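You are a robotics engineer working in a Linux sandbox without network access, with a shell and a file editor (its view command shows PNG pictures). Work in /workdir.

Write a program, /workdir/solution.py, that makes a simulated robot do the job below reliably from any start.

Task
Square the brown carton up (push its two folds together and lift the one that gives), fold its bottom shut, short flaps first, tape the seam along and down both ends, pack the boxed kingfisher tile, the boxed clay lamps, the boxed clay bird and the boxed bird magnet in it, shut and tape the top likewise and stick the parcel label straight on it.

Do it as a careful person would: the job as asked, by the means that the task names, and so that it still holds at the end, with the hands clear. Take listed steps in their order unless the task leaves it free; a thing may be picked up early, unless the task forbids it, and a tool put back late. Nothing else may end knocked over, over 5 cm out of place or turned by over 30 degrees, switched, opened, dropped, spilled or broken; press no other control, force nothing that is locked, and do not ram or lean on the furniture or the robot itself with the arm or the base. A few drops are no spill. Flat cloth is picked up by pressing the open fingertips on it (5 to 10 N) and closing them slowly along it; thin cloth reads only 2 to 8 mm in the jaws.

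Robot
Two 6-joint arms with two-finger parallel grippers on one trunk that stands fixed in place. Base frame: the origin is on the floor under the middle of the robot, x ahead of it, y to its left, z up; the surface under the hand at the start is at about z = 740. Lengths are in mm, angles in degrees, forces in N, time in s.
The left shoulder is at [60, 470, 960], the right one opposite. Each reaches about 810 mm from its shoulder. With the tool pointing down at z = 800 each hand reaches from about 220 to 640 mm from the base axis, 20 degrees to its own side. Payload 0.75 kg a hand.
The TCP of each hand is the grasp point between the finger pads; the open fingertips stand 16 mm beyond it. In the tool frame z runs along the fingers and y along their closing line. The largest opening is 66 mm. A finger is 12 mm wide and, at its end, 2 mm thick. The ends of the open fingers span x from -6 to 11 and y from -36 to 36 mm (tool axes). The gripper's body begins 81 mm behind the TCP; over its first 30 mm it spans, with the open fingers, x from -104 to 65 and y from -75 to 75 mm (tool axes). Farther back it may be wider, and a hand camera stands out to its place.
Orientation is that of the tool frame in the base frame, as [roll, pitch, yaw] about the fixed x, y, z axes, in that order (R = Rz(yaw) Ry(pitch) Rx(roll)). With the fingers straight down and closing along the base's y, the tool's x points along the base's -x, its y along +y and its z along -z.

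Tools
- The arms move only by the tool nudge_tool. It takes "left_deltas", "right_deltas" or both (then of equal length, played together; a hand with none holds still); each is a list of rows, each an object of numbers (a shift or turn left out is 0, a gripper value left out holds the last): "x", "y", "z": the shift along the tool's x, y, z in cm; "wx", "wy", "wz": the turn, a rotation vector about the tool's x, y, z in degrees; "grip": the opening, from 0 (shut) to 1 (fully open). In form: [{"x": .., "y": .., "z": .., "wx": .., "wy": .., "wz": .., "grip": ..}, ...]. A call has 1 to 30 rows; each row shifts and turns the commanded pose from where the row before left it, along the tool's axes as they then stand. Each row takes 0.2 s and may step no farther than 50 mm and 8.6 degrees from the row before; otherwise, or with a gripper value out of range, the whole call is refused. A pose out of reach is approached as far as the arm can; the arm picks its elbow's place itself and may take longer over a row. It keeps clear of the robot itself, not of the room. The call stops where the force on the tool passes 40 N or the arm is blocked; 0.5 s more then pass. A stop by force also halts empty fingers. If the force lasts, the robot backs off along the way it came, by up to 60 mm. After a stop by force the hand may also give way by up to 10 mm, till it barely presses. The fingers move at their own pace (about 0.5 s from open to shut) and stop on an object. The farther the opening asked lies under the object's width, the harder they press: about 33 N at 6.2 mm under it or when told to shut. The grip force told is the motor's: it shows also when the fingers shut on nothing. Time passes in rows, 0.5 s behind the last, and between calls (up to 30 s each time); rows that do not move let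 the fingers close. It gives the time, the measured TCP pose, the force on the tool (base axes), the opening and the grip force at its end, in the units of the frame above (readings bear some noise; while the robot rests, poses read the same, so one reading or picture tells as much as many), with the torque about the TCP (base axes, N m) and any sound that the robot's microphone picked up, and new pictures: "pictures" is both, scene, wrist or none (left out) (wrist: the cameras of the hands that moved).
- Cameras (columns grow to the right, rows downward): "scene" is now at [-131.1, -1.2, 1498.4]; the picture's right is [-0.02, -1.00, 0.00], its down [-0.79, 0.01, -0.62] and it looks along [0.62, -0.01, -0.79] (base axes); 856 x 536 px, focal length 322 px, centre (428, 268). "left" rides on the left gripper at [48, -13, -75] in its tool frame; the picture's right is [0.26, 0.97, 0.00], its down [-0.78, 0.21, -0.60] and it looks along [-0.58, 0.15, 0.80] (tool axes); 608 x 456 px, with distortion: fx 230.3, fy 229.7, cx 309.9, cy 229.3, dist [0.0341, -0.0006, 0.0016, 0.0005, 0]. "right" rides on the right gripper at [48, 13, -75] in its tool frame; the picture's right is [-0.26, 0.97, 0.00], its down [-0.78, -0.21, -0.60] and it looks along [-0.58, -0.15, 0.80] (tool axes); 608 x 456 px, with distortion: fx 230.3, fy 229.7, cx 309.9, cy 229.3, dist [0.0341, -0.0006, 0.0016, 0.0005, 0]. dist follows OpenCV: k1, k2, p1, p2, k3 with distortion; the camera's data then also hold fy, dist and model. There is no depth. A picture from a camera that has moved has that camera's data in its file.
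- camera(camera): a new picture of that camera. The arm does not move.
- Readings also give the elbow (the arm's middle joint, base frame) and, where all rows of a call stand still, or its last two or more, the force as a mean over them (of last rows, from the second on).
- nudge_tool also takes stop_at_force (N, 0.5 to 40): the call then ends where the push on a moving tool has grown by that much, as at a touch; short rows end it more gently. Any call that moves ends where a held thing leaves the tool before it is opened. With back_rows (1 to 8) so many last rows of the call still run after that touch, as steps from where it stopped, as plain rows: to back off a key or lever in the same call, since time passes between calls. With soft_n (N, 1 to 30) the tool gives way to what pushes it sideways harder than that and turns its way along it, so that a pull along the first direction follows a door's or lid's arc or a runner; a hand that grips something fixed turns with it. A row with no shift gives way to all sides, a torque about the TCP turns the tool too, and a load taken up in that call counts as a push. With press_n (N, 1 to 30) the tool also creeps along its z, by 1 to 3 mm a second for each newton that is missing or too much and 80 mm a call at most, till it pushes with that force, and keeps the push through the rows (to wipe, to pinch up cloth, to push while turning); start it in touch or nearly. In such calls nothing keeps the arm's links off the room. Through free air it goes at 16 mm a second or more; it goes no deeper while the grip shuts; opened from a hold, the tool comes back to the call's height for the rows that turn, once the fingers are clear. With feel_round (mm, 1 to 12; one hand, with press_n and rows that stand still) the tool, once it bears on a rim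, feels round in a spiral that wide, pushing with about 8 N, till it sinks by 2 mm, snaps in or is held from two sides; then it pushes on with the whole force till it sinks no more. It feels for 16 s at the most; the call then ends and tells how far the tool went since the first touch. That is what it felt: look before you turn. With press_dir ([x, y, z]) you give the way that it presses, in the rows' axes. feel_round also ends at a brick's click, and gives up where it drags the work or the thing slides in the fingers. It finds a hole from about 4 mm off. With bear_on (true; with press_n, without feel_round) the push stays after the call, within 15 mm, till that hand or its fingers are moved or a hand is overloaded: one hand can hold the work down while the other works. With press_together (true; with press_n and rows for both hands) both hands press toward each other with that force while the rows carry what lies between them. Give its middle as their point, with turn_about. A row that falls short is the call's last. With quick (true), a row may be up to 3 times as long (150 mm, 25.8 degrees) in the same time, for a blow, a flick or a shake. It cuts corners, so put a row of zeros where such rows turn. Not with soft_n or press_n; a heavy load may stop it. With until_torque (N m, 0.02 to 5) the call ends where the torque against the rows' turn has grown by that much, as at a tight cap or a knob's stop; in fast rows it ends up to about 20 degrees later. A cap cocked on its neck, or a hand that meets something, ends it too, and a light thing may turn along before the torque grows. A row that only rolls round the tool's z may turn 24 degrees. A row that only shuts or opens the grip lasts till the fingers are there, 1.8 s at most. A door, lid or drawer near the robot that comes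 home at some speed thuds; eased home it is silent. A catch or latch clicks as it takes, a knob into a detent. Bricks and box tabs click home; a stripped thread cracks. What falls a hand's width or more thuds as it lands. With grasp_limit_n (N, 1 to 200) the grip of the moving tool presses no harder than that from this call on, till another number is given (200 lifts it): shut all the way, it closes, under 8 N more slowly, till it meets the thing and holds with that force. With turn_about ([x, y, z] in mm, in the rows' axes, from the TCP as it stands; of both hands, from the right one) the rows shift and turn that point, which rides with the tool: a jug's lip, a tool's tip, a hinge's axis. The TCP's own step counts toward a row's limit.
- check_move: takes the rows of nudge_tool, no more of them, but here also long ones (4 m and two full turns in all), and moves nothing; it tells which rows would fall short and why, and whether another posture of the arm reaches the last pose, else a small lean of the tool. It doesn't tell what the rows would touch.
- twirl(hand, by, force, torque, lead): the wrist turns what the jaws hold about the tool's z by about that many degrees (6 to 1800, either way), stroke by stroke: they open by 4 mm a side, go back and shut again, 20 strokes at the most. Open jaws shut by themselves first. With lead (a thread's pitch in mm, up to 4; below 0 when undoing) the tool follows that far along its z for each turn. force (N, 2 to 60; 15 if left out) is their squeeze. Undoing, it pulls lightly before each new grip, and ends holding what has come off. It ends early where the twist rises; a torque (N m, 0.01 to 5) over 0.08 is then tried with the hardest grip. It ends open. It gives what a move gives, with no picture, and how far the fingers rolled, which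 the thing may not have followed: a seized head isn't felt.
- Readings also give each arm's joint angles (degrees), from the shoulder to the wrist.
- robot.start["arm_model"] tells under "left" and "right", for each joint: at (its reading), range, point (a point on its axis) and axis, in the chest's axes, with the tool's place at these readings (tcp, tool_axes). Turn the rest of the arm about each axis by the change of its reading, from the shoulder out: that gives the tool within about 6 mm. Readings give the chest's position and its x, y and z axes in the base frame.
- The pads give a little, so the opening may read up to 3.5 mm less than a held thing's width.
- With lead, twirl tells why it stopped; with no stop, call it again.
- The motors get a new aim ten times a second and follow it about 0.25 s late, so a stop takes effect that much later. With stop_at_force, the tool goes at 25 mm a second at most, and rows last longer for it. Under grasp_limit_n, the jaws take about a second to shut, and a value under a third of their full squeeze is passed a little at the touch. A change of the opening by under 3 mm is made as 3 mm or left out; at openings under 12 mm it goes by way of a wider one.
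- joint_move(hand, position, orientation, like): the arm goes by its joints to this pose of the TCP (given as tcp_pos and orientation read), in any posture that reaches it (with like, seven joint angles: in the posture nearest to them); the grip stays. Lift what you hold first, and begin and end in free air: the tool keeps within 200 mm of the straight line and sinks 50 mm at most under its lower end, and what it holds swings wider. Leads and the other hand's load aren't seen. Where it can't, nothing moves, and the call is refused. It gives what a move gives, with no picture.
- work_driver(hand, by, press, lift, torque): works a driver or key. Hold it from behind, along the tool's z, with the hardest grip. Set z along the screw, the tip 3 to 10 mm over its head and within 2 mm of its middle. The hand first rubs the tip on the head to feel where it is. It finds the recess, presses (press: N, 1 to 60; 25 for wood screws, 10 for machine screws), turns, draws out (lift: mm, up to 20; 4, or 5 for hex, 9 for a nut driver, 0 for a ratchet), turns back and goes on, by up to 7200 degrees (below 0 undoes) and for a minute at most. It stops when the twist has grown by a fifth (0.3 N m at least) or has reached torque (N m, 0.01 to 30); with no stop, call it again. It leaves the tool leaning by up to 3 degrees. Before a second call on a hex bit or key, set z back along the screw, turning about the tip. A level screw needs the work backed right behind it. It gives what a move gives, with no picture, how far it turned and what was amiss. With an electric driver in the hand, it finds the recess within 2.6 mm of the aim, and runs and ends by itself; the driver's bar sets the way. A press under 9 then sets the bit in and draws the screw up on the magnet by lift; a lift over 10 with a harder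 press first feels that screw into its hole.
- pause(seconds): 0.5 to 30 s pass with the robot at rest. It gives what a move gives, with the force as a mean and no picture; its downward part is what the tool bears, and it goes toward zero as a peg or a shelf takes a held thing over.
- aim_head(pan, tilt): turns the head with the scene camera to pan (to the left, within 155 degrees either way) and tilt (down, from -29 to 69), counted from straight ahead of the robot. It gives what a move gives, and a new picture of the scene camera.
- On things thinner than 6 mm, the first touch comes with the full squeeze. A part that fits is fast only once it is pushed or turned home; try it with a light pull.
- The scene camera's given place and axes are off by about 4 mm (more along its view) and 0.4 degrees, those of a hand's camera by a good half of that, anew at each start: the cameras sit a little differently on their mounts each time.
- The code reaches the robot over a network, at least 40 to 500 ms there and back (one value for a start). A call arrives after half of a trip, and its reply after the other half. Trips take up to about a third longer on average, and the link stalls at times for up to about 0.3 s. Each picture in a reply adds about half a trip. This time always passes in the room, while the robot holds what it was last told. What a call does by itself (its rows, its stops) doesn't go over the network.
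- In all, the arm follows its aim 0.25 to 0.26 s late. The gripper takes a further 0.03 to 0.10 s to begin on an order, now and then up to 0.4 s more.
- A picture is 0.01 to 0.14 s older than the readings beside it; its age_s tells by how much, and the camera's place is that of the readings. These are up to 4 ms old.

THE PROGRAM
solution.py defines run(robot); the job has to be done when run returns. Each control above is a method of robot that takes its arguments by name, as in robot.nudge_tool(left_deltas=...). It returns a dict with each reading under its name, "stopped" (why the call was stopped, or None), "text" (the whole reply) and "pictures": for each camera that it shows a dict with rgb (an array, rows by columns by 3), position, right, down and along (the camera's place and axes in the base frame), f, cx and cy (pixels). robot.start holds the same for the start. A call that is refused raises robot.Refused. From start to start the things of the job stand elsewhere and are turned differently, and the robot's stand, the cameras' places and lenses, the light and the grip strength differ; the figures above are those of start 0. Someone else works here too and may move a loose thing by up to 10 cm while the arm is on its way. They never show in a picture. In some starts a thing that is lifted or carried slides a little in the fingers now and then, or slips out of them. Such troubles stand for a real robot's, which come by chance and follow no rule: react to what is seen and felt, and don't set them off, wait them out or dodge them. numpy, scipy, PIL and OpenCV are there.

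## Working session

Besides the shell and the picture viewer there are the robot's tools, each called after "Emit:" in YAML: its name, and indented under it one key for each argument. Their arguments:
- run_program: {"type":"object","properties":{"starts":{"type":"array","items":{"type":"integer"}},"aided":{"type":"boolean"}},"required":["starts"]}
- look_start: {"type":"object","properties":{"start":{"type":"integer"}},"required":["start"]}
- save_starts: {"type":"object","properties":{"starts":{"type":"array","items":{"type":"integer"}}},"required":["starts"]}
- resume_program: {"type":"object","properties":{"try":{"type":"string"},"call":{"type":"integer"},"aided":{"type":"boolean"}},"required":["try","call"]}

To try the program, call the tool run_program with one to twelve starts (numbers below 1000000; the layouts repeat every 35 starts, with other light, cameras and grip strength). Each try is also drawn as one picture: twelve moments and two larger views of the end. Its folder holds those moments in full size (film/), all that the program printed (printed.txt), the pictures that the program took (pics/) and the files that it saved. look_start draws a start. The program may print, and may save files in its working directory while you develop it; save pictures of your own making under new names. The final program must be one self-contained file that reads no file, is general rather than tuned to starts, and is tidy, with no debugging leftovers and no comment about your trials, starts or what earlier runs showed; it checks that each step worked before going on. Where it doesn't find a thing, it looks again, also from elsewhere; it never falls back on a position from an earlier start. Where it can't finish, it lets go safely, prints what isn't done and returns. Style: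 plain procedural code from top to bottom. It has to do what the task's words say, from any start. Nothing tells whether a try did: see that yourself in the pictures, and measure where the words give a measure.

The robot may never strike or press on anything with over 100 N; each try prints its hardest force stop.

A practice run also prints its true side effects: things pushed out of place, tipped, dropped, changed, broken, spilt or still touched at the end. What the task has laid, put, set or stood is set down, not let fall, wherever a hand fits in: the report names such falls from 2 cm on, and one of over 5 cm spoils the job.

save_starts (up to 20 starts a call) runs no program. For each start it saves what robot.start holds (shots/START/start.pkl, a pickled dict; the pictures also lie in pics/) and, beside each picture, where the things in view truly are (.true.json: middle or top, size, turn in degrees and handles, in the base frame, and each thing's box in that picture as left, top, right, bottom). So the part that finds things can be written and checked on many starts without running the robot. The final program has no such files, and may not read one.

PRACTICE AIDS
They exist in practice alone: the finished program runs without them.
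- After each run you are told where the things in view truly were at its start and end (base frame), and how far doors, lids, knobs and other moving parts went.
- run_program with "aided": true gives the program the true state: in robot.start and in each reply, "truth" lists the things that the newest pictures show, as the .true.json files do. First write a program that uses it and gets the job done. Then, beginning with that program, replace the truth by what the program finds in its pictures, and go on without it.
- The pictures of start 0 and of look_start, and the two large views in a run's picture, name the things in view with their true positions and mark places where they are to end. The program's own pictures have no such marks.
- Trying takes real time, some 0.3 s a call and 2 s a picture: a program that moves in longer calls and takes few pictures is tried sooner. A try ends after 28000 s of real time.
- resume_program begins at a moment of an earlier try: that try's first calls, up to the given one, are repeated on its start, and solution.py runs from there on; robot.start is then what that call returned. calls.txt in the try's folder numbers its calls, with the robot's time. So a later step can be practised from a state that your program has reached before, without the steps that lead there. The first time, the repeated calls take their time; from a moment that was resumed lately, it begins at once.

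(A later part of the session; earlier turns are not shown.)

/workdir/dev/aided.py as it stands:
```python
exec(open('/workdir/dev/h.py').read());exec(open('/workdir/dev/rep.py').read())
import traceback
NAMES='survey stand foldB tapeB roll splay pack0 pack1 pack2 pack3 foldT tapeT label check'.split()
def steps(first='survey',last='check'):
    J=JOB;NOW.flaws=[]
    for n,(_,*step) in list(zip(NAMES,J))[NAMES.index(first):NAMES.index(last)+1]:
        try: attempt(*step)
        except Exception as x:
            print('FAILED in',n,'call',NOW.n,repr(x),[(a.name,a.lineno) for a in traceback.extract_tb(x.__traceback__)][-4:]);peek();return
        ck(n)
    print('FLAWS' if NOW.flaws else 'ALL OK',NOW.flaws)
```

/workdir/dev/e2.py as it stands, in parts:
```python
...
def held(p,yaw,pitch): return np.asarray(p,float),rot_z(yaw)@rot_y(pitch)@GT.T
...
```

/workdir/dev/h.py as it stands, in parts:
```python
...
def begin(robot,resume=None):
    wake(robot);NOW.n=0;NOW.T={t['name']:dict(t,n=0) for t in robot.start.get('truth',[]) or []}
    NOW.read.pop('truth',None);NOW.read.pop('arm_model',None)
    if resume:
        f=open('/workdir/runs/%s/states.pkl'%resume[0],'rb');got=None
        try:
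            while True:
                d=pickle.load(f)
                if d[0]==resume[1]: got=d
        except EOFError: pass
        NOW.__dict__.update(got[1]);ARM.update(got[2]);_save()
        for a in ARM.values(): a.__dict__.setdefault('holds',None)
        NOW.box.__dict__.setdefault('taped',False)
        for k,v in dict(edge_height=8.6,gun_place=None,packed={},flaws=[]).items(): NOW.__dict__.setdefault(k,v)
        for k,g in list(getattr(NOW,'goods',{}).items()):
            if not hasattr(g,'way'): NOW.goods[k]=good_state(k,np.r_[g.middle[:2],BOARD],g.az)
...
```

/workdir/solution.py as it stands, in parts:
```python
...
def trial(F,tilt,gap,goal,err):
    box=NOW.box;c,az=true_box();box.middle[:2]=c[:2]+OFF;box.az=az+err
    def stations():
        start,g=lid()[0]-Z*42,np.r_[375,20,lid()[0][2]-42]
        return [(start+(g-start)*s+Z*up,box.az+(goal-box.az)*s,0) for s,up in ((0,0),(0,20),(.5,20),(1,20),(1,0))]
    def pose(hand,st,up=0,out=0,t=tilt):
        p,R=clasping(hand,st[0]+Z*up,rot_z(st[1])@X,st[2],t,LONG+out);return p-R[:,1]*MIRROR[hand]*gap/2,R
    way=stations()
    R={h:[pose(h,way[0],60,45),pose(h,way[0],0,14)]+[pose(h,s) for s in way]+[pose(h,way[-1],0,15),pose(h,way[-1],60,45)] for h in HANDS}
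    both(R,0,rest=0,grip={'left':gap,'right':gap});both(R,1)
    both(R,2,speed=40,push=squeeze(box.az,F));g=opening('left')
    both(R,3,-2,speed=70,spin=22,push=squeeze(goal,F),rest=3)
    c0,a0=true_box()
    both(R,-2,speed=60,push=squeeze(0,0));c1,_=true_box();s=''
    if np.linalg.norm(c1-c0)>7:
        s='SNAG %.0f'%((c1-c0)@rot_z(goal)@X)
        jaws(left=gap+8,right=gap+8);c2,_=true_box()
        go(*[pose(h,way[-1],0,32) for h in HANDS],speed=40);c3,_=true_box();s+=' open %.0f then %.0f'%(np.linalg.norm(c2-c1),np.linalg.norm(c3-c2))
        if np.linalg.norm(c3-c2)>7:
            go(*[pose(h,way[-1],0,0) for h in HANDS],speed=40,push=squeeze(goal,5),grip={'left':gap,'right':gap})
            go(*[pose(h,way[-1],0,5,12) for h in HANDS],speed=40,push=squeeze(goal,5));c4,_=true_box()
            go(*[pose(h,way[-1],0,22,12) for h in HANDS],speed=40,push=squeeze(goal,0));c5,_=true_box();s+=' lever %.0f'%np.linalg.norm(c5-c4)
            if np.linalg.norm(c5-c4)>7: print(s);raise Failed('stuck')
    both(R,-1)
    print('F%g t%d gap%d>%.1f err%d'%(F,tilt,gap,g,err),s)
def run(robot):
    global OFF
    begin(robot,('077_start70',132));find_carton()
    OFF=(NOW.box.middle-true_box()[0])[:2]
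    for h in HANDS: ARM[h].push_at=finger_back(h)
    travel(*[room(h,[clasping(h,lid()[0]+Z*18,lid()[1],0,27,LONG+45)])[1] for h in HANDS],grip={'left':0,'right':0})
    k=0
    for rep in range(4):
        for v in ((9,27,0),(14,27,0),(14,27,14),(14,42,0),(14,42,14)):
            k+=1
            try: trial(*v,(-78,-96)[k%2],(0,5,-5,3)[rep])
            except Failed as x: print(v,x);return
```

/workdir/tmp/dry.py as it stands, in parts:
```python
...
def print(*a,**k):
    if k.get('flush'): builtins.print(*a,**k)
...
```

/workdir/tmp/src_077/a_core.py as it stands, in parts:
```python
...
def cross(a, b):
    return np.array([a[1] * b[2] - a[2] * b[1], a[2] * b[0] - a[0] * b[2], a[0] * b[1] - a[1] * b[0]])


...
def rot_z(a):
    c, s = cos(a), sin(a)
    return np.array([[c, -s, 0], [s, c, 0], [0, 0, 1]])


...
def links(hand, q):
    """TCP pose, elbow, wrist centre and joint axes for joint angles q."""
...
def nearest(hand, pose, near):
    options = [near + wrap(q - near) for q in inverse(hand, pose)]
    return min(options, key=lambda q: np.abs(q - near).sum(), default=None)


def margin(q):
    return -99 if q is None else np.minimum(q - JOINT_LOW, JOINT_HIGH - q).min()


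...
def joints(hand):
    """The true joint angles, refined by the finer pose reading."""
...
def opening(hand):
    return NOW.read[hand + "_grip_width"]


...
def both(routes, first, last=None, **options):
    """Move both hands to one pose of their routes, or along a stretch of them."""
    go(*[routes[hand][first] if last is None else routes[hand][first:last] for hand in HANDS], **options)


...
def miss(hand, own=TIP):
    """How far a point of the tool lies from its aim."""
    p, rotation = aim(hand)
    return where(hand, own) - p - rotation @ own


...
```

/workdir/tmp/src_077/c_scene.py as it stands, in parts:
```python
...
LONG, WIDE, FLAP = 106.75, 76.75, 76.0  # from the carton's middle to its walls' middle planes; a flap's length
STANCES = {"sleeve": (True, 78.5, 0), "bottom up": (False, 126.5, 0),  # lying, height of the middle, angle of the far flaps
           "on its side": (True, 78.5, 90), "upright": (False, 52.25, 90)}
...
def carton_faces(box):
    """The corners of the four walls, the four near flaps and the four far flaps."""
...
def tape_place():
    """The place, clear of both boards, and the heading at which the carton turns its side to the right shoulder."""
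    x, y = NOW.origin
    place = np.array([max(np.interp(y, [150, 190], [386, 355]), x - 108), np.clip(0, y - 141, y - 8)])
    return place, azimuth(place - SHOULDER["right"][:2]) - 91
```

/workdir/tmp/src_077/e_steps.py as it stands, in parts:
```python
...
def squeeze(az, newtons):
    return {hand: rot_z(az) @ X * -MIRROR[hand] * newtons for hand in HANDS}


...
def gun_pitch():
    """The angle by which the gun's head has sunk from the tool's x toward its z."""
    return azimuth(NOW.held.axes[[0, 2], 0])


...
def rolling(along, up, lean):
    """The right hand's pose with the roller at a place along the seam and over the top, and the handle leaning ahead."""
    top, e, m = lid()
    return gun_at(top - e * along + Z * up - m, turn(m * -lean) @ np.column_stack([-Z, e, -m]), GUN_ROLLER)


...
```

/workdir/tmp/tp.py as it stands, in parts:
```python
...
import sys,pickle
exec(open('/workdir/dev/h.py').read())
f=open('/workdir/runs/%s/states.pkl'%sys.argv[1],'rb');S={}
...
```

Emit:
resume_program:
  try: "runs/077_start70"
  call: 132
  aided: true

```text
start 70: the program ran to its end; ended at 473 s after 139 calls; force stops 1, the hardest at 41 N; side effects: sh carton right is still touched; sh carton left is still touched; picture: runs/079_start70/film.png
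truly, at the start (base frame, mm): brown carton middle [466.0, 71.0, 742.0], turned -82.0 degrees; boxed kingfisher tile middle [572.0, 309.0, 765.0], turned 146.0 degrees; brown carton inside top [422.0, 64.0, 818.0], turned -82.0 degrees; boxed clay lamps middle [358.0, 320.0, 767.0], turned 78.0 degrees; boxed clay bird middle [467.0, 449.0, 770.0], turned 152.0 degrees; boxed bird magnet middle [559.0, 403.0, 763.0], turned 101.0 degrees; parcel label middle [482.0, -431.0, 827.0], turned -93.0 degrees; order ware board middle [487.0, 341.0, 746.0], turned -93.0 degrees; brown carton back bottom flap middle [399.0, -90.0, 751.0], turned to 0.0 degrees (shut 90.0, open 0.0); brown carton front bottom flap middle [378.0, 58.0, 742.0], turned to 0.0 degrees (shut 90.0, open 0.0); brown carton left bottom flap middle [378.0, 89.0, 748.0], turned to 0.0 degrees (shut 90.0, open 0.0); brown carton back wall middle [487.0, -78.0, 751.0], turned to 178.0 degrees (shut 90.0, open 0.0); brown carton left wall middle [462.0, 100.0, 748.0], turned to 2.0 degrees (shut 90.0, open 0.0); brown carton left top flap middle [546.0, 112.0, 748.0], turned to 0.0 degrees (shut 90.0, open 0.0); brown carton front top flap middle [554.0, 83.0, 742.0], turned to 0.0 degrees (shut 90.0, open 0.0); brown carton back top flap middle [575.0, -66.0, 751.0], turned to 0.0 degrees (shut 90.0, open 0.0)
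truly, at the end (base frame, mm): brown carton middle [274.0, -1.0, 941.0], turned -87.0 degrees; boxed kingfisher tile middle [572.0, 309.0, 765.0], turned 146.0 degrees; brown carton inside top [351.0, 2.0, 985.0], turned -87.0 degrees; boxed clay lamps middle [358.0, 320.0, 767.0], turned 78.0 degrees; boxed clay bird middle [467.0, 449.0, 770.0], turned 152.0 degrees; boxed bird magnet middle [559.0, 403.0, 763.0], turned 101.0 degrees; parcel label middle [482.0, -431.0, 827.0], turned -93.0 degrees; brown carton right wall middle [356.0, -101.0, 940.0], turned to 92.4 degrees (shut 90.0, open 0.0); brown carton left wall middle [346.0, 112.0, 942.0], turned to 92.4 degrees (shut 90.0, open 0.0); brown carton right bottom flap middle [353.0, -63.0, 988.0], turned to 89.0 degrees (shut 90.0, open 0.0); brown carton left bottom flap middle [350.0, 74.0, 988.0], turned to 89.5 degrees (shut 90.0, open 0.0); brown carton left top flap middle [346.0, 113.0, 857.0], turned to -0.0 degrees (shut 90.0, open 0.0); brown carton right top flap middle [356.0, -100.0, 855.0], turned to 0.2 degrees (shut 90.0, open 0.0); brown carton front bottom flap middle [305.0, 0.0, 1015.0], turned to 51.9 degrees (shut 90.0, open 0.0); brown carton back bottom flap middle [398.0, 11.0, 1015.0], turned to 51.9 degrees (shut 90.0, open 0.0); brown carton back wall middle [428.0, 13.0, 941.0], turned to 87.6 degrees (shut 90.0, open 0.0)
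truly, parts that move: brown carton back bottom flap turns from 90 (shut) to 0 (open) degrees: 0 at the start, 0 to 52.9 on the way, 51.9 at the end; brown carton front bottom flap turns from 90 (shut) to 0 (open) degrees: 0 at the start, 0 to 52.9 on the way, 51.9 at the end; brown carton left bottom flap turns from 90 (shut) to 0 (open) degrees: 0 at the start, 0 to 89.5 on the way, 89.5 at the end; brown carton back wall turns from 90 (shut) to 0 (open) degrees: 178 at the start, 87.5 to 178 on the way, 87.6 at the end; brown carton left wall turns from 90 (shut) to 0 (open) degrees: 2 at the start, 2 to 92.5 on the way, 92.4 at the end; brown carton left top flap turns from 90 (shut) to 0 (open) degrees: 0 at the start, 0 to 0 on the way, -0 at the end; brown carton front top flap turns from 90 (shut) to 0 (open) degrees: 0 at the start, -2.9 to 1 on the way, -1.6 at the end; brown carton back top flap turns from 90 (shut) to 0 (open) degrees: 0 at the start, 0 to 0 on the way, 0 at the end
F9 t27 gap0>0.0 err0 
F14 t27 gap0>0.0 err0 SNAG -12 open 1 then 16 lever 2
F14 t27 gap14>10.7 err0 SNAG -9 open 2 then 17 lever 2
F14 t42 gap0>0.0 err0 SNAG -13 open 5 then 19 lever 2
F14 t42 gap14>11.1 err0 SNAG 1 open 2 then 11 lever 1
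F9 t27 gap0>0.0 err5 SNAG -14 open 3 then 18 lever 6
F14 t27 gap0>0.0 err5 SNAG 3 open 3 then 10 lever 1
F14 t27 gap14>10.8 err5 SNAG -10 open 1 then 11 lever 2
F14 t42 gap0>0.0 err5 SNAG -12 open 9 then 16 lever 1
F14 t42 gap14>11.4 err5 SNAG -11 open 2 then 12 lever 4
F9 t27 gap0>0.0 err-5 SNAG -9 open 3 then 17 lever 1
F14 t27 gap0>0.0 err-5 SNAG -13 open 3 then 17 lever 2
F14 t27 gap14>10.7 err-5 
271 STOPPED stopped in row 2 (left hand): the force on the tool passed its limit at 41 N (the readings are from after the stop); the commanded pose is now the mea
(14, 42, 0) a move was stopped: stopped in row 2 (left hand): the force on the tool passed its limit at 41 N (the readings are from after the stop); the commanded pose is now the measured one
```

```bash
cd /workdir
python3 - <<'E'
s=open('solution.py').read()
s=s.replace("both(R,2,speed=40,push=squeeze(box.az,F));g=opening('left')","""N=F;sl=[]
    for _ in range(3):
        both(R,2,speed=25,push=squeeze(box.az,N));slack=(miss('left')-miss('right'))@rot_z(box.az)@X/2;sl.append(slack)
        N0,N=N,F+2.3*slack
        if abs(N-N0)<1: break
    F0,F=F,N;g=0""")
s=s.replace("both(R,3,-2,speed=70,spin=22,push=squeeze(goal,F),rest=3)","both(R,3,-3,speed=70,spin=22,push=squeeze(goal,F),rest=0);z=NOW.T['brown carton']['centre'][2]-866;both(R,-3,speed=70,rest=3)")
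s=s.replace("print('F%g t%d gap%d>%.1f err%d'%(F,tilt,gap,g,err),s)","print('F%g>%.1f t%d err%d'%(F0,F,tilt,err),np.array(sl),'z%.0f yaw%.0f'%(z,a0-goal),s)")
s=s.replace("((9,27,0),(14,27,0),(14,27,14),(14,42,0),(14,42,14))","((2,27,0),(4,27,0),(6,27,0),(8,27,0),(4,42,0),(6,42,0),(6,17,0))").replace("(0,5,-5,3)","(5,-5,2,-3)")
open('solution.py','w').write(s)
E
```

```text
(no output)
```

Emit:
resume_program:
  try: "runs/077_start70"
  call: 132
  aided: true

```text
start 70: the program ran to its end; ended at 634 s after 258 calls; force stops 0; side effects: none; picture: runs/080_start70/film.png
truly, at the start (base frame, mm): brown carton middle [466.0, 71.0, 742.0], turned -82.0 degrees; boxed kingfisher tile middle [572.0, 309.0, 765.0], turned 146.0 degrees; brown carton inside top [422.0, 64.0, 818.0], turned -82.0 degrees; boxed clay lamps middle [358.0, 320.0, 767.0], turned 78.0 degrees; boxed clay bird middle [467.0, 449.0, 770.0], turned 152.0 degrees; boxed bird magnet middle [559.0, 403.0, 763.0], turned 101.0 degrees; parcel label middle [482.0, -431.0, 827.0], turned -93.0 degrees; order ware board middle [487.0, 341.0, 746.0], turned -93.0 degrees; brown carton back bottom flap middle [399.0, -90.0, 751.0], turned to 0.0 degrees (shut 90.0, open 0.0); brown carton front bottom flap middle [378.0, 58.0, 742.0], turned to 0.0 degrees (shut 90.0, open 0.0); brown carton left bottom flap middle [378.0, 89.0, 748.0], turned to 0.0 degrees (shut 90.0, open 0.0); brown carton back wall middle [487.0, -78.0, 751.0], turned to 178.0 degrees (shut 90.0, open 0.0); brown carton left wall middle [462.0, 100.0, 748.0], turned to 2.0 degrees (shut 90.0, open 0.0); brown carton left top flap middle [546.0, 112.0, 748.0], turned to 0.0 degrees (shut 90.0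, open 0.0); brown carton front top flap middle [554.0, 83.0, 742.0], turned to 0.0 degrees (shut 90.0, open 0.0); brown carton back top flap middle [575.0, -66.0, 751.0], turned to 0.0 degrees (shut 90.0, open 0.0)
truly, at the end (base frame, mm): brown carton middle [297.0, 15.0, 866.0], turned -88.0 degrees; boxed kingfisher tile middle [572.0, 309.0, 765.0], turned 146.0 degrees; brown carton inside top [374.0, 18.0, 911.0], turned -88.0 degrees; boxed clay lamps middle [358.0, 320.0, 767.0], turned 78.0 degrees; boxed clay bird middle [467.0, 449.0, 770.0], turned 152.0 degrees; boxed bird magnet middle [559.0, 403.0, 763.0], turned 101.0 degrees; parcel label middle [482.0, -431.0, 827.0], turned -93.0 degrees; brown carton right bottom flap middle [378.0, -53.0, 914.0], turned to 88.7 degrees (shut 90.0, open 0.0); brown carton right wall middle [378.0, -91.0, 866.0], turned to 87.6 degrees (shut 90.0, open 0.0); brown carton left wall middle [370.0, 122.0, 866.0], turned to 87.6 degrees (shut 90.0, open 0.0); brown carton left bottom flap middle [370.0, 84.0, 914.0], turned to 88.7 degrees (shut 90.0, open 0.0); brown carton back bottom flap middle [421.0, 14.0, 941.0], turned to 52.0 degrees (shut 90.0, open 0.0); brown carton front bottom flap middle [328.0, 17.0, 941.0], turned to 52.2 degrees (shut 90.0, open 0.0); brown carton back wall middle [451.0, 15.0, 866.0], turned to 92.4 degrees (shut 90.0, open 0.0); brown carton left top flap middle [370.0, 122.0, 782.0], turned to -0.0 degrees (shut 90.0, open 0.0); brown carton right top flap middle [378.0, -91.0, 782.0], turned to 0.2 degrees (shut 90.0, open 0.0)
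truly, parts that move: brown carton back bottom flap turns from 90 (shut) to 0 (open) degrees: 0 at the start, 0 to 52.9 on the way, 52 at the end; brown carton front bottom flap turns from 90 (shut) to 0 (open) degrees: 0 at the start, 0 to 52.9 on the way, 52.2 at the end; brown carton left bottom flap turns from 90 (shut) to 0 (open) degrees: 0 at the start, 0 to 88.8 on the way, 88.7 at the end; brown carton back wall turns from 90 (shut) to 0 (open) degrees: 178 at the start, 87.5 to 178 on the way, 92.4 at the end; brown carton left wall turns from 90 (shut) to 0 (open) degrees: 2 at the start, 2 to 92.5 on the way, 87.6 at the end; brown carton left top flap turns from 90 (shut) to 0 (open) degrees: 0 at the start, 0 to 0 on the way, -0 at the end; brown carton front top flap turns from 90 (shut) to 0 (open) degrees: 0 at the start, -1.9 to 1 on the way, -0.8 at the end; brown carton back top flap turns from 90 (shut) to 0 (open) degrees: 0 at the start, 0 to 0 on the way, 0 at the end
F2>-3.5 t27 err5 [-2.3 -2.4] z0 yaw5 
F4>-0.6 t27 err5 [-1.9 -2. ] z31 yaw-4 
F6>2.6 t27 err5 [-1.5 -1.5] z17 yaw-6 SNAG -12 open 4 then 19 lever 5
F8>5.5 t27 err5 [-1.1 -1.1] z17 yaw-4 SNAG -14 open 12 then 20 lever 6
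F4>0.0 t42 err5 [-1.5 -1.7] z32 yaw-5 
F6>3.2 t42 err5 [-0.9 -1.2] z18 yaw-4 SNAG -15 open 5 then 18 lever 6
F6>-11.4 t17 err5 [-6.2 -6.8 -7.6] z0 yaw6 
F2>-2.1 t27 err-5 [-1.5 -1.8] z27 yaw4 
F4>-0.3 t27 err-5 [-1.7 -1.9] z31 yaw4 
F6>3.0 t27 err-5 [-1.2 -1.3] z22 yaw5 
F8>4.8 t27 err-5 [-1.3 -1.4] z17 yaw4 SNAG -8 open 6 then 16 lever 2
F4>0.4 t42 err-5 [-1.6 -1.6] z30 yaw4 
F6>1.7 t42 err-5 [-1.8 -1.9] z25 yaw4 
F6>-12.1 t17 err-5 [-6.  -6.7 -7.9] z0 yaw-9 
F2>-2.6 t27 err2 [-1.6 -2. ] z0 yaw2 
F4>0.5 t27 err2 [-1.4 -1.5] z27 yaw-1 
F6>2.4 t27 err2 [-1.5 -1.6] z18 yaw-2 
F8>5.5 t27 err2 [-1.1 -1.1] z17 yaw-2 SNAG -13 open 5 then 22 lever 6
F4>0.5 t42 err2 [-1.5 -1.5] z21 yaw-3 
F6>3.1 t42 err2 [-1.3 -1.3] z19 yaw-1 
F6>-15.2 t17 err2 [-6.2 -7.5 -9.2] z0 yaw15 
F2>-2.1 t27 err-3 [-1.6 -1.8] z0 yaw0 
F4>0.6 t27 err-3 [-1.6 -1.5] z29 yaw2 
F6>3.2 t27 err-3 [-1.1 -1.2] z19 yaw3 
F8>4.9 t27 err-3 [-1.4 -1.3] z17 yaw2 
F4>0.4 t42 err-3 [-1.4 -1.6] z25 yaw3 
F6>2.2 t42 err-3 [-1.5 -1.6] z18 yaw2 
F6>-11.4 t17 err-3 [-6.1 -6.7 -7.5] z0 yaw-10
```

```bash
cd /workdir
sed -n 603p src/e_steps.py; sed -n 630p src/e_steps.py; cat > tmp/why.py <<'E'
import sys,pickle
exec(open('/workdir/dev/h.py').read())
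def load(run):
    f=open('/workdir/runs/%s/states.pkl'%run,'rb');S={}
    try:
      while True: n,d,A=pickle.load(f);S[n]=d,A
    except EOFError: pass
    return S
def put(S,n): NOW.__dict__.update(S[n][0]);ARM.update(S[n][1])
np.set_printoptions(precision=0)
E
python3 - <<'E'
exec(open('/workdir/tmp/why.py').read())
for run,n in (('077_start70',230),('077_start75',203),('077_start94',414),('077_start87',234),('077_start96',225)):
    S=load(run);put(S,max(k for k in S if k<=n));wall=LONG+13.75
    print(run,'pitch %.0f'%gun_pitch(),-NOW.held.axes.T@NOW.held.middle,ARM['right'].q,NOW.box.middle,NOW.box.az)
    q=ARM['right'].q
    for lean in (60,52,45,36,28,20):
        p=rolling(wall + 1 + max(0, 24.5 * cos(lean) - 10.5 * sin(lean) - 12), -48, lean);q1=nearest('right',p,q)
        print('  ',lean,q1,'%.0f'%np.linalg.norm(p[0]-p[1][:,2]*WRIST_TO_TCP-SHOULDER['right']))
E
python3 tmp/tp.py 077_start80 525 545; python3 tmp/q.py 077_start80 536 544 right
```

```text
    roll((-wall - 2, 22, -45), speed=60)
    roll((wall + 40, -40, 30), (wall + 50, 50, 10), (0, 70, 0), speed=90)
077_start70 pitch 23 [ -7. -20.  27.] [ 81.  16. 101.  89. -32. -93.] [386.   1. 740.] -36.120599392617805
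   60 [  95.   36.   86.   86.  -59. -120.] 483
   52 [  93.   31.   89.   87.  -54. -116.] 472
   45 [  91.   27.   92.   88.  -50. -111.] 462
   36 [  88.   23.   95.   89.  -44. -105.] 450
   28 [  85.   19.   98.   90.  -38. -100.] 440
   20 [ 81.  16. 101.  89. -32. -93.] 430
077_start75 pitch 19 [-10. -21.  15.] [ 81.  18. 101.  77. -32. -83.] [386.   2. 740.] -35.97994130032083
   60 [  94.   36.   86.   79.  -56. -116.] 480
   52 [  92.   32.   89.   80.  -52. -111.] 470
   45 [  90.   28.   92.   80.  -48. -105.] 461
   36 [ 87.  24.  95.  80. -42. -98.] 450
   28 [ 84.  21.  98.  80. -37. -91.] 440
   20 [ 81.  18. 101.  77. -32. -83.] 431
077_start94 pitch 32 [-24. -20.  39.] [  82.   14.   96.  116.  -35. -119.] [388.   5. 740.] -34.38219895845944
   60 [  98.   37.   78.   98.  -65. -131.] 505
   52 [  96.   31.   82.  101.  -60. -127.] 493
   45 [  93.   27.   85.  104.  -55. -125.] 483
   36 [  90.   21.   89.  107.  -49. -122.] 471
   28 [  86.   17.   92.  111.  -42. -120.] 460
   20 [  82.   14.   96.  116.  -35. -119.] 449
077_start87 pitch -8 [-40. -17.  -1.] [  90.   37.   93.   38.  -49. -106.] [387.  -2. 740.] -35.17308925878271
   60 [ 88.  34.  97.  34. -51. -85.] 444
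   52 [ 86.  31.  99.  32. -51. -77.] 436
   45 [ 84.  29. 101.  31. -50. -69.] 430
   36 [ 82.  26. 103.  29. -50. -59.] 422
   28 [ 79.  24. 105.  27. -50. -50.] 415
   20 [ 77.  22. 106.  25. -50. -40.] 409
077_start96 pitch 9 [-33. -20.  -7.] [  98.   46.   71.   70.  -54. -135.] [367.  36. 740.] -32.24391335994881
   60 [  94.   40.   80.   68.  -49. -114.] 500
   52 [  92.   36.   83.   68.  -46. -107.] 491
   45 [  90.   33.   86.   68.  -43. -101.] 482
   36 [ 88.  29.  89.  66. -39. -91.] 472
   28 [ 85.  26.  91.  64. -35. -83.] 464
   20 [ 82.  23.  94.  60. -32. -72.] 455
526 aim [-161  10] is [-160  -2  8] F [ 4 -6 -2] g218 T [-158  -2  8] l-40
530 aim [-130 -44] is [-131  -2 -46] F [ 3 -5 -1] g218 T [-128  -3 -42] l-53
531 aim [-130 -44] is [-131  -0 -43] F [ 2 -6 -1] g218 T [-128  -2 -40] l-54
532 aim [-130 -44] is [-129  -1 -47] F [-5 6 -8] g218 T [-125  -1 -44] l-53
533 aim [-130 -44] is [-130  -2 -45] F [-2 4 -8] g218 T [-127  -3 -42] l-54
534 aim [-121 -44] is [-123  -0 -45] F [-11  6 -8] g218 T [-121  -1 -43] l-51
535 aim [-121 -44] is [-123  0 -44] F [-14  5 -8] g220 T [-120  0 -41] l-51
536 aim [-121 -24] is [-120  -1 -30] F [-11  5 -9] g225 T [-121  -1 -37] l-50
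537 aim [-121  -1] is [-120  -1 -10] F [-11  5 -9] g225 T [-120  2 -16] l-52
539 aim [-124  -8] is [-122  -1 -10] F [ 3 -5 -1] g225 T [-123  2 -16] l-53
540 aim [-119 -45] is [-119 -12 -45] F [ 2 -3 -3] g225 T [-120 -16 -51] l-48
541 aim [-119 -45] is [-119 -12 -45] F [ 2 -3 -2] g225 T [-121 -15 -52] l-47
542 aim [-119 -45] is [-119 -12 -44] F [ 2 -2 -3] g225 T [-121 -15 -52] l-47
543 aim [-119 -52] is [-119 -35 -52] F [ 3 -5 -2] g218 T [-121 -31 -50] l-53 C [ 4 -3] -2
544 aim [-132  58] is [-134 -13  68] F [-1 1 -7] g218 T [-134  3  72] l-47 C [ 4 -3] -2
545 aim [-132  58] is [-133 -15  64] F [-3 4 -5] g218 T [-134  1  66] l-47 C [ 4 -3] -2
536 [ 26.6  51.5  80.7 -44.9 -51.6  86.8] [ 26.9  51.7  80.6 -45.2 -51.7  85.3] [598.7 -72.6 895.3] 
537 [ 26.4  49.4  80.9 -46.3 -50.4  90.8] [ 26.6  49.7  80.8 -46.5 -50.3  88.9] [600.7 -74.  911.1] 
538 [ 26.4  49.4  80.9 -46.3 -50.4  90.8] [ 26.6  49.6  80.9 -46.5 -50.2  88.9] [600.7 -74.1 911.3] 
539 [ 26.1  50.6  80.1 -46.4 -50.8  90.6] [ 26.3  50.8  80.  -46.4 -50.9  90.1] [604.5 -76.2 906.6] 
540 [ 27.2  49.7  83.1 -47.4 -47.4  84.3] [ 27.2  49.7  83.1 -47.4 -47.4  84.3] [592.9 -75.1 886.4] 
541 [ 27.2  49.7  83.1 -47.4 -47.4  84.3] [ 27.1  49.7  83.  -47.5 -47.5  84.5] [593.1 -75.1 886.6] 
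542 [ 27.2  49.7  83.1 -47.4 -47.4  84.3] [ 27.1  49.8  82.9 -47.6 -47.6  84.7] [593.3 -75.1 886.7] 
543 [ 25.6  48.4  87.3 -49.1 -48.   86.2] [ 25.6  48.4  87.3 -49.1 -48.   86.2] [585.5 -94.2 872.3] 
544 [ 25.6  37.   87.3 -49.1 -48.   86.2] [ 25.6  36.7  86.4 -48.9 -48.2  86.5] [ 592.1  -91.3 1010.3] 
```

```bash
cd /workdir; for s in 70 75 94 72 80 89 96; do echo == $s; grep "held gun" runs/077_start$s/log.txt | sed 's/held gun //; s/grip//; s/  */ /g' | cut -c1-70 | paste - - ; done; cat tmp/tq.py
```

```text
== 70
186 w 0.54 pitch -4.4 true -6.1 [-36. -16.1 -2.5] g 21.8	190 w 0.52 pitch -6.1 true -5.8 [-35.5 -17.1 -3.4] g 21.8
204 w 0.55 pitch -3.8 true -3.5 [-35.8 -19.2 -3.3] g 23.1	213 w 0.44 pitch 0.0 true -4.2 [-36.5 -19.8 -1.1] g 21.8
219 w 0.45 pitch 23.3 true -3.0 [ -6.6 -19.9 26.7] g 21.8	244 w 0.23 pitch 49.0 true 48.1 [ -6.6 -19.9 26.7] g 21.8
397 w 0.61 pitch -1.5 true -1.2 [-35.1 -18.1 -4.7] g 21.8	401 w 0.52 pitch -1.5 true -0.7 [-33.9 -17.9 -3.6] g 21.8
414 w 0.54 pitch -1.2 true -0.4 [-34.3 -15.9 -4.5] g 23.1	423 w 0.57 pitch 1.1 true 0.2 [-38.1 -16. -4.6] g 21.8
429 w 0.64 pitch 4.6 true 0.8 [-31.6 -19.1 4.7] g 21.8	454 w 0.66 pitch 47.9 true 48.7 [-46.3 -18.5 -12.6] g 21.8
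736 w 0.63 pitch 1.1 true 1.2 [-35.7 -18.1 -5.5] g 21.8	740 w 0.49 pitch 1.3 true 2.1 [-34.3 -18.7 -4.5] g 21.8
754 w 0.47 pitch 0.1 true 1.2 [-34.5 -17.1 -4.5] g 23.3	763 w 0.48 pitch 5.8 true 3.5 [-36.6 -19. -2.7] g 21.8
769 w 0.47 pitch 18.2 true 3.4 [-10.6 -17.9 13.6] g 21.8	795 w 0.60 pitch 47.4 true 47.8 [-49.3 -18.5 -12.1] g 21.8
901 w 0.59 pitch -2.2 true -2.2 [-33.8 -14.7 -6.1] g 21.8	905 w 0.51 pitch -2.1 true -2.1 [-34. -18.6 -4.2] g 21.8
918 w 0.48 pitch -0.5 true -0.1 [-30.9 -15.3 -4.7] g 23.1	927 w 0.54 pitch -0.1 true -0.9 [-37.2 -15.8 -5.4] g 21.8
933 w 0.70 pitch 0.7 true 0.5 [-36.5 -14.2 -5.1] g 22.0	959 w 0.60 pitch 46.4 true 48.1 [-50.2 -18.4 -11.8] g 21.8
== 75
161 w 0.65 pitch -1.9 true -2.4 [-35.2 -16.6 -3. ] g 21.8	165 w 0.55 pitch -2.4 true -1.9 [-35.5 -16.8 -1.9] g 21.8
178 w 0.55 pitch -0.9 true 0.3 [-33.8 -17.9 -1.2] g 23.4	187 w 0.45 pitch 3.5 true -0.2 [-34.2 -18.8 -1.6] g 21.8
193 w 0.47 pitch 18.6 true 1.9 [ -9.6 -21.4 15.3] g 21.8	217 w 0.70 pitch 50.0 true 50.3 [-51.5 -19.8 -7.8] g 21.8
301 w 0.63 pitch -2.4 true -2.6 [-34.1 -18.1 -1.7] g 21.8	305 w 0.55 pitch -3.4 true -2.6 [-33.8 -19.2 -1.1] g 21.8
319 w 0.54 pitch -0.3 true 0.8 [-34.7 -18.2 -2. ] g 23.3	328 w 0.59 pitch 0.9 true 0.7 [-36.3 -16.3 -4.5] g 21.8
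334 w 0.59 pitch 3.4 true 1.5 [-31.5 -19.2 4.6] g 22.0	359 w 0.67 pitch 49.2 true 49.5 [-49.1 -18.7 -8.8] g 21.8
== 94
211 w 0.63 pitch 6.0 true 6.5 [-36.1 -17.7 -4.8] g 22.0	215 w 0.53 pitch 5.6 true 6.5 [-35. -19.2 -3. ] g 22.0
228 w 0.52 pitch 6.1 true 7.4 [-38. -18. -4.] g 22.7	237 w 0.60 pitch 6.8 true 6.7 [-40.1 -16.9 -4.9] g 22.0
243 w 0.67 pitch 7.5 true 8.4 [-39.4 -16.1 -5.4] g 22.0	270 w 0.67 pitch 48.3 true 48.8 [-48.2 -17.3 -8.3] g 22.0
356 w 0.64 pitch 8.8 true 9.0 [-35.8 -17.9 -3.7] g 22.0	363 w 0.62 pitch 8.2 true 8.8 [-35.4 -17.9 -3.5] g 22.0
370 w 0.63 pitch -3.3 true -2.7 [-35.6 -17.9 -3. ] g 22.0	374 w 0.52 pitch -3.3 true -2.9 [-33.8 -18.3 -2. ] g 22.0
388 w 0.53 pitch 0.7 true 1.6 [-38.3 -19.4 -2.1] g 22.7	397 w 0.47 pitch 4.5 true 1.2 [-39.1 -20.1 -0. ] g 22.0
403 w 0.46 pitch 31.9 true 3.7 [-24.5 -20.5 38.5] g 22.0	428 w 0.26 pitch 49.0 true 49.3 [-24.5 -20.5 38.5] g 22.0
== 72
194 w 0.69 pitch 4.8 true 4.8 [-36.1 -17.9 -1.5] g 21.8	198 w 0.55 pitch 6.1 true 7.6 [-38.4 -19.2 -1.8] g 21.8
210 w 0.52 pitch 4.9 true 6.6 [-38. -19.4 -1.1] g 22.7	219 w 0.62 pitch 6.9 true 6.2 [-39. -18.6 -3.4] g 21.8
225 w 0.59 pitch 1.7 true 6.4 [ -6.4 -16.5 -2.9] g 21.8	249 w 0.68 pitch 46.7 true 47.5 [-55. -18.3 -9.9] g 21.8
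528 w 0.64 pitch -0.2 true 0.4 [-36.9 -17.4 -0.5] g 21.8	532 w 0.52 pitch -0.5 true 0.7 [-33.1 -19. 0. ] g 21.8
544 w 0.53 pitch -1.1 true 0.8 [-32.1 -18.2 -0.7] g 22.7	553 w 0.59 pitch 0.6 true 0.5 [-34.8 -16.3 -1.9] g 21.8
559 w 0.72 pitch 0.2 true -0.3 [-32.9 -17.8 -2.2] g 21.8	585 w 0.62 pitch 48.8 true 50.1 [-46.8 -18.5 -6.2] g 21.8
== 80
198 w 0.66 pitch 2.1 true 2.1 [-30.8 -17.8 0.1] g 21.8	202 w 0.57 pitch 1.6 true 2.3 [-29.9 -19. 0.5] g 21.8
216 w 0.57 pitch 2.6 true 3.0 [-30.7 -18.3 0.1] g 22.5	225 w 0.63 pitch 3.2 true 3.2 [-33.3 -17.6 -1.6] g 21.8
231 w 0.71 pitch 3.3 true 3.5 [-32.5 -16.6 -1.7] g 21.8	257 w 0.69 pitch 48.8 true 50.1 [-43.6 -19. -7.7] g 21.8
525 w 0.66 pitch 0.4 true 1.4 [-31.7 -17.8 -1.6] g 21.8	529 w 0.56 pitch 0.7 true 0.6 [-33. -18.2 -0.9] g 21.8
557 w 0.66 pitch 48.3 true 49.3 [-44.8 -18.5 -8.1] g 21.8	591 w 0.65 pitch -6.3 true -6.0 [-36.9 -16.1 1.7] g 21.8
595 w 0.55 pitch -6.9 true -6.0 [-36.2 -17.4 3.4] g 21.8	609 w 0.55 pitch -7.0 true -5.7 [-35.1 -17.5 3.2] g 22.5
618 w 0.61 pitch -6.8 true -6.8 [-38.2 -16.9 2.2] g 21.8	624 w 0.74 pitch -6.0 true -6.8 [-39.2 -16.2 4.2] g 21.8
650 w 0.69 pitch 53.9 true 54.5 [-54.6 -16.3 -1. ] g 21.8	
== 89
235 w 0.61 pitch -9.2 true -9.3 [-37.4 -16.6 3.8] g 21.6	239 w 0.55 pitch -9.4 true -9.2 [-34.7 -17.7 4.4] g 21.6
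253 w 0.57 pitch -6.6 true -5.1 [-37.4 -17. 4.6] g 22.1	262 w 0.58 pitch -6.6 true -6.6 [-39.7 -17. 4.8] g 21.6
268 w 0.75 pitch -5.0 true -6.2 [-37. -16.5 6.7] g 21.6	295 w 0.66 pitch 52.8 true 53.1 [-56.5 -18. -3.1] g 21.6
547 w 0.63 pitch -6.2 true -5.7 [-36. -16.9 0.9] g 21.8	551 w 0.51 pitch -6.2 true -5.7 [-35.3 -17.4 1.3] g 21.8
564 w 0.54 pitch -3.8 true -3.1 [-35.9 -18.5 1.6] g 22.1	573 w 0.57 pitch -4.5 true -4.3 [-38. -17.3 1.8] g 21.8
579 w 0.72 pitch -1.1 true -1.5 [-38.8 -16.5 1.6] g 21.8	605 w 0.65 pitch 49.0 true 49.5 [-53.2 -17.7 -9.6] g 21.6
== 96
166 w 0.66 pitch 7.7 true 7.7 [-32.6 -19.1 -6. ] g 21.8	173 w 0.63 pitch 7.9 true 7.5 [-32.4 -19.6 -5.6] g 21.8
180 w 0.62 pitch 7.9 true 7.6 [-32.6 -20. -5.8] g 21.8	187 w 0.61 pitch 7.4 true 7.3 [-32.1 -20.3 -5.3] g 21.8
192 w 0.50 pitch 6.9 true 7.8 [-29. -19.7 -5.4] g 21.8	206 w 0.49 pitch 6.6 true 7.7 [-30. -19.3 -6.4] g 22.5
215 w 0.59 pitch 10.0 true 9.4 [-32.8 -19. -7.5] g 21.8	221 w 0.66 pitch 9.4 true 9.4 [-33.3 -20. -7.2] g 21.8
250 w 0.67 pitch 47.3 true 48.6 [-42.2 -18.3 -11.6] g 21.8	514 w 0.64 pitch 6.3 true 5.5 [-31. -19.5 -4.9] g 21.8
521 w 0.63 pitch 6.3 true 6.0 [-31.3 -19.5 -4.5] g 21.8	528 w 0.62 pitch 6.0 true 5.9 [-31. -20. -4.9] g 21.8
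532 w 0.49 pitch 6.0 true 5.9 [-28. -20.3 -4.4] g 21.8	546 w 0.47 pitch 6.0 true 7.1 [-29.4 -18.8 -5.9] g 22.8
555 w 0.59 pitch 9.1 true 9.1 [-31.8 -19.3 -5.9] g 21.8	561 w 0.71 pitch 8.8 true 8.6 [-31.8 -19.4 -5.9] g 21.8
587 w 0.62 pitch 47.2 true 48.2 [-43. -18. -11.9] g 21.8	
import sys,pickle,glob
exec(open('/workdir/dev/h.py').read())
def load2(hand,q,arm):
    p, rotation, elbow, wrist, axes = links(hand, q)
    t=lambda pt,f:np.cross(pt-SHOULDER[hand],f)@axes[1]/1000
    return t((SHOULDER[hand] + elbow) / 2, -7.85 * Z)+t((elbow + wrist) / 2, -7.85 * Z)+t(wrist + 90 * rotation[:, 2], -8.8 * Z)+t(p + rotation @ arm.load_at, -arm.load * Z)
for run in sorted(glob.glob('runs/07[34]_start*')):
    try: f=open(run+'/states.pkl','rb')
    except: continue
    S={}
    try:
      while True:
        n,d,A=pickle.load(f);S[n]=d,A
    except EOFError: pass
    out=[];prev=None
    for n in sorted(S):
        NOW.__dict__.update(S[n][0]);ARM.update(S[n][1]);a=ARM['right'];q=joints('right')
        if prev is not None and a.load>3 and (q[1]<prev[1]-1 or a.q[1]<q[1]-2): out.append((round(load2('right',prev,a),1),n,round(q[1]-prev[1]),round(q[1]-a.q[1],1)))
        prev=q
    print(run[5:],[tuple(map(float,o)) for o in sorted(out)[-3:]])
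    if run[-2:] in('72','80'):
        n={'72':223,'80':209}[run[-2:]];NOW.__dict__.update(S[n][0]);ARM.update(S[n][1]);print('   stuck at',load2('right',joints('right'),ARM['right']),NOW.box.middle,NOW.box.az)
```

```bash
cd /workdir; cat dev/vis.py | head -30; python3 - <<'E'
exec(open('/workdir/tmp/why.py').read())
import glob
def load2(hand,q,arm):
    p, rotation, elbow, wrist, axes = links(hand, q)
    t=lambda pt,f:np.cross(pt-SHOULDER[hand],f)@axes[1]/1000
    return t((SHOULDER[hand] + elbow) / 2, -7.85 * Z)+t((elbow + wrist) / 2, -7.85 * Z)+t(wrist + 90 * rotation[:, 2], -8.8 * Z)+t(p + rotation @ arm.load_at, -arm.load * Z)
for run in sorted(glob.glob('runs/077*')):
    S=load(run[5:]);out=[];prev=None
    for n in sorted(S):
        put(S,n);a=ARM['right'];q=joints('right')
        if prev is not None and a.load>3 and (q[1]<prev[1]-1 or a.q[1]<q[1]-2): out.append((round(load2('right',prev,a),2),n,round(q[1]-prev[1]),round(q[1]-a.q[1],1)))
        prev=q
    print(run[5:],[tuple(map(float,o)) for o in sorted(out)[-4:]])
S=load('077_start80')
for n in (536,537,539,540,543,616,617,620):
    if n in S: put(S,n);print(n,'%.2f'%load2('right',joints('right'),ARM['right']),joints('right'))
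print(open('runs/077_start80/calls.txt').read().split('\n')[536:544])
E
```

```text
# offline vision harness
exec(open('/workdir/dev/h.py').read())
def looks(run):
    out=[];f=open('/workdir/runs/%s/looks.pkl'%run,'rb')
    try:
        while True: d=pickle.load(f);d['run']=run;out.append(d)
    except EOFError: return out
def pics(d):
    V=[]
    for v in d['views']:
        w=copy.copy(v);w.rgb=np.ascontiguousarray(cv2.imread('/workdir/runs/%s/%s'%(d['run'],v.rgb))[:,:,::-1]);V.append(w)
    return V
def tgood(d,n):
    t=d['truth']['boxed '+n];return SimpleNamespace(middle=np.array(t['centre'],float),az=t['yaw'])
def draw(view,faces=(),points=None,scale=2,pad=25,size=None,colour=(255,0,255),box=None):
    im=cv2.resize(view.rgb,None,fx=scale,fy=scale,interpolation=cv2.INTER_CUBIC);al=[]
    for f in faces:
        f=np.array(f);P=np.vstack([np.linspace(a,b,8) for a,b in zip(f,np.roll(f,-1,0))]);px=(project(view,P)+.5)*scale-.5;al.append(px)
        if np.abs(px).max()<1e4: cv2.polylines(im,[np.int32(px*16)],True,colour,1,cv2.LINE_AA,4)
    if points is not None and len(points):
        px=(project(view,points)+.5)*scale-.5;al.append(px)
        for p in px[np.abs(px).max(1)<1e4]: cv2.circle(im,tuple(np.int32(p*16)),12,colour,-1,cv2.LINE_AA,4)
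    if al and box is None:
        al=np.vstack(al);lo=np.clip(al.min(0)-pad,0,np.array(im.shape[1::-1])-20).astype(int);hi=np.clip(al.max(0)+pad,lo+20,im.shape[1::-1]).astype(int);im=im[lo[1]:hi[1],lo[0]:hi[0]]
    if size: k=min(size[0]/im.shape[1],size[1]/im.shape[0]);im=cv2.resize(im,None,fx=k,fy=k,interpolation=cv2.INTER_AREA if k<1 else cv2.INTER_CUBIC)
    return im
def sheet(ims,cols,name='/workdir/tmp/a.png'):
    h=max(i.shape[0] for i in ims);w=max(i.shape[1] for i in ims);W=np.zeros((h*((len(ims)+cols-1)//cols),w*cols,3),np.uint8)
    for k,i in enumerate(ims): W[k//cols*h:k//cols*h+i.shape[0],k%cols*w:k%cols*w+i.shape[1]]=i if i.ndim==3 else i[...,None]
    cv2.imwrite(name,W[:,:,::-1])
077_start70 [(10.87, 775.0, -2.0, 0.5), (10.9, 751.0, -9.0, 0.5), (10.97, 224.0, -1.0, 0.1), (11.0, 774.0, -1.0, -0.4)]
077_start72 [(11.47, 538.0, -2.0, 0.4), (11.49, 541.0, -9.0, 0.5), (11.5, 537.0, -1.0, 0.5), (11.52, 566.0, -2.0, 0.4)]
077_start75 [(10.74, 344.0, -20.0, 0.4), (10.86, 203.0, -25.0, -0.5), (10.89, 198.0, -2.0, 0.4), (11.02, 197.0, -1.0, -0.1)]
077_start80 [(11.54, 242.0, -20.0, 0.4), (11.55, 536.0, -1.0, 0.2), (11.55, 540.0, -1.0, 0.0), (11.58, 238.0, -1.0, 0.5)]
077_start87 [(10.62, 209.0, -7.0, 0.3), (10.63, 205.0, -1.0, 0.2), (10.63, 206.0, -3.0, -0.0), (10.76, 203.0, -1.0, -0.2)]
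077_start89 [(10.77, 558.0, -3.0, 0.3), (10.78, 561.0, -9.0, 0.2), (10.8, 557.0, -2.0, 0.3), (10.81, 586.0, -3.0, 0.6)]
077_start94 [(11.08, 255.0, -22.0, 0.4), (11.1, 251.0, -2.0, 0.3), (11.18, 407.0, -1.0, 0.3), (11.25, 248.0, -1.0, 0.1)]
077_start96 [(11.44, 569.0, -3.0, 0.6), (11.46, 229.0, -2.0, 0.4), (11.56, 226.0, -1.0, 0.3), (11.58, 568.0, -2.0, 0.6)]
536 11.53 [ 27.  52.  81. -45. -52.  85.]
537 11.50 [ 27.  50.  81. -47. -50.  89.]
539 11.55 [ 26.  51.  80. -46. -51.  90.]
540 11.38 [ 27.  50.  83. -47. -47.  84.]
543 11.07 [ 26.  48.  87. -49. -48.  86.]
616 9.68 [ 56.  25. 106.  -1. -48.   8.]
617 9.68 [ 56.  25. 106.  -1. -48.   8.]
620 9.84 [ 71.  26. 103.  18. -47.  -9.]
['537 944.4 s nudge_tool', '538 945.6 s nudge_tool', '539 947.1 s nudge_tool', '540 949.0 s nudge_tool', '541 950.1 s nudge_tool', '542 952.8 s nudge_tool', '543 954.4 s nudge_tool', '544 956.9 s nudge_tool']
```

```bash
cd /workdir; cat >> tmp/why.py <<'E'
def load2(hand,q,arm):
    p, rotation, elbow, wrist, axes = links(hand, q)
    t=lambda pt,f:np.cross(pt-SHOULDER[hand],f)@axes[1]/1000
    return t((SHOULDER[hand] + elbow) / 2, -7.85 * Z)+t((elbow + wrist) / 2, -7.85 * Z)+t(wrist + 90 * rotation[:, 2], -8.8 * Z)+t(p + rotation @ arm.load_at, -arm.load * Z)
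E
python3 - <<'E'
exec(open('/workdir/tmp/why.py').read())
S=load('077_start80');put(S,536);q0=ARM['right'].q;wall=LONG+13.75;print(NOW.box.middle,NOW.box.az,tape_place());az0=NOW.box.az
for st in ('upright','bottom up'):
  NOW.box.stance=st
  for d in (10,0,-10,-20,-30):
    NOW.box.az=az0+d;o=[]
    for pl in ((-wall,-10,-56),(-wall,-10,-46),(-wall,-10,-36),(-90,12,-3),(0,12,-3),(97,12,-3),(wall,-26,50),(wall,-26,65),(wall,-26,78),(wall+10,-48,20)):
        q=nearest('right',rolling(*pl),q0);o.append('  -  ' if q is None else '%.1f%s'%(load2('right',q,ARM['right']),' ' if margin(q)>2 else '!'))
    print(st[0],d,*o,'corner y %.0f'%(carton_faces(NOW.box)[:4,:,1].min()))
E
```

```text
[358.  67. 740.] -30.349855633320516 (array([355.,  65.]), np.float64(-29.8837492334126))
u 10 12.5  12.3  12.1  10.7  10.0  9.6  10.3  10.6  10.8  9.9  corner y -42
u 0 11.5  11.3  11.1  10.1  9.8  9.9  11.2  11.5  11.8  10.6  corner y -53
u -10 10.5  10.3  10.1  9.5  9.6  10.2  12.1  12.5  12.8! 11.2  corner y -61
u -20 9.5  9.4  9.2  9.0  9.6  10.5  12.9    -     -   11.9  corner y -64
u -30 8.6  8.5  8.4  8.7  9.7  11.0    -     -     -   12.6  corner y -64
b 10 12.4  12.2  11.9  10.5  9.8  9.4  10.0  10.3  10.6  9.6  corner y -42
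b 0 11.3  11.1  10.9  9.8  9.5  9.6  10.9  11.3  11.6  10.3  corner y -53
b -10 10.2  10.0  9.8  9.2  9.4  9.9  11.9  12.4  12.7  11.0  corner y -61
b -20 9.2  9.0  8.9  8.7  9.3  10.3  12.9    -     -   11.8  corner y -64
b -30 8.2  8.0  7.9  8.4  9.4  10.8    -     -     -   12.6  corner y -64
```

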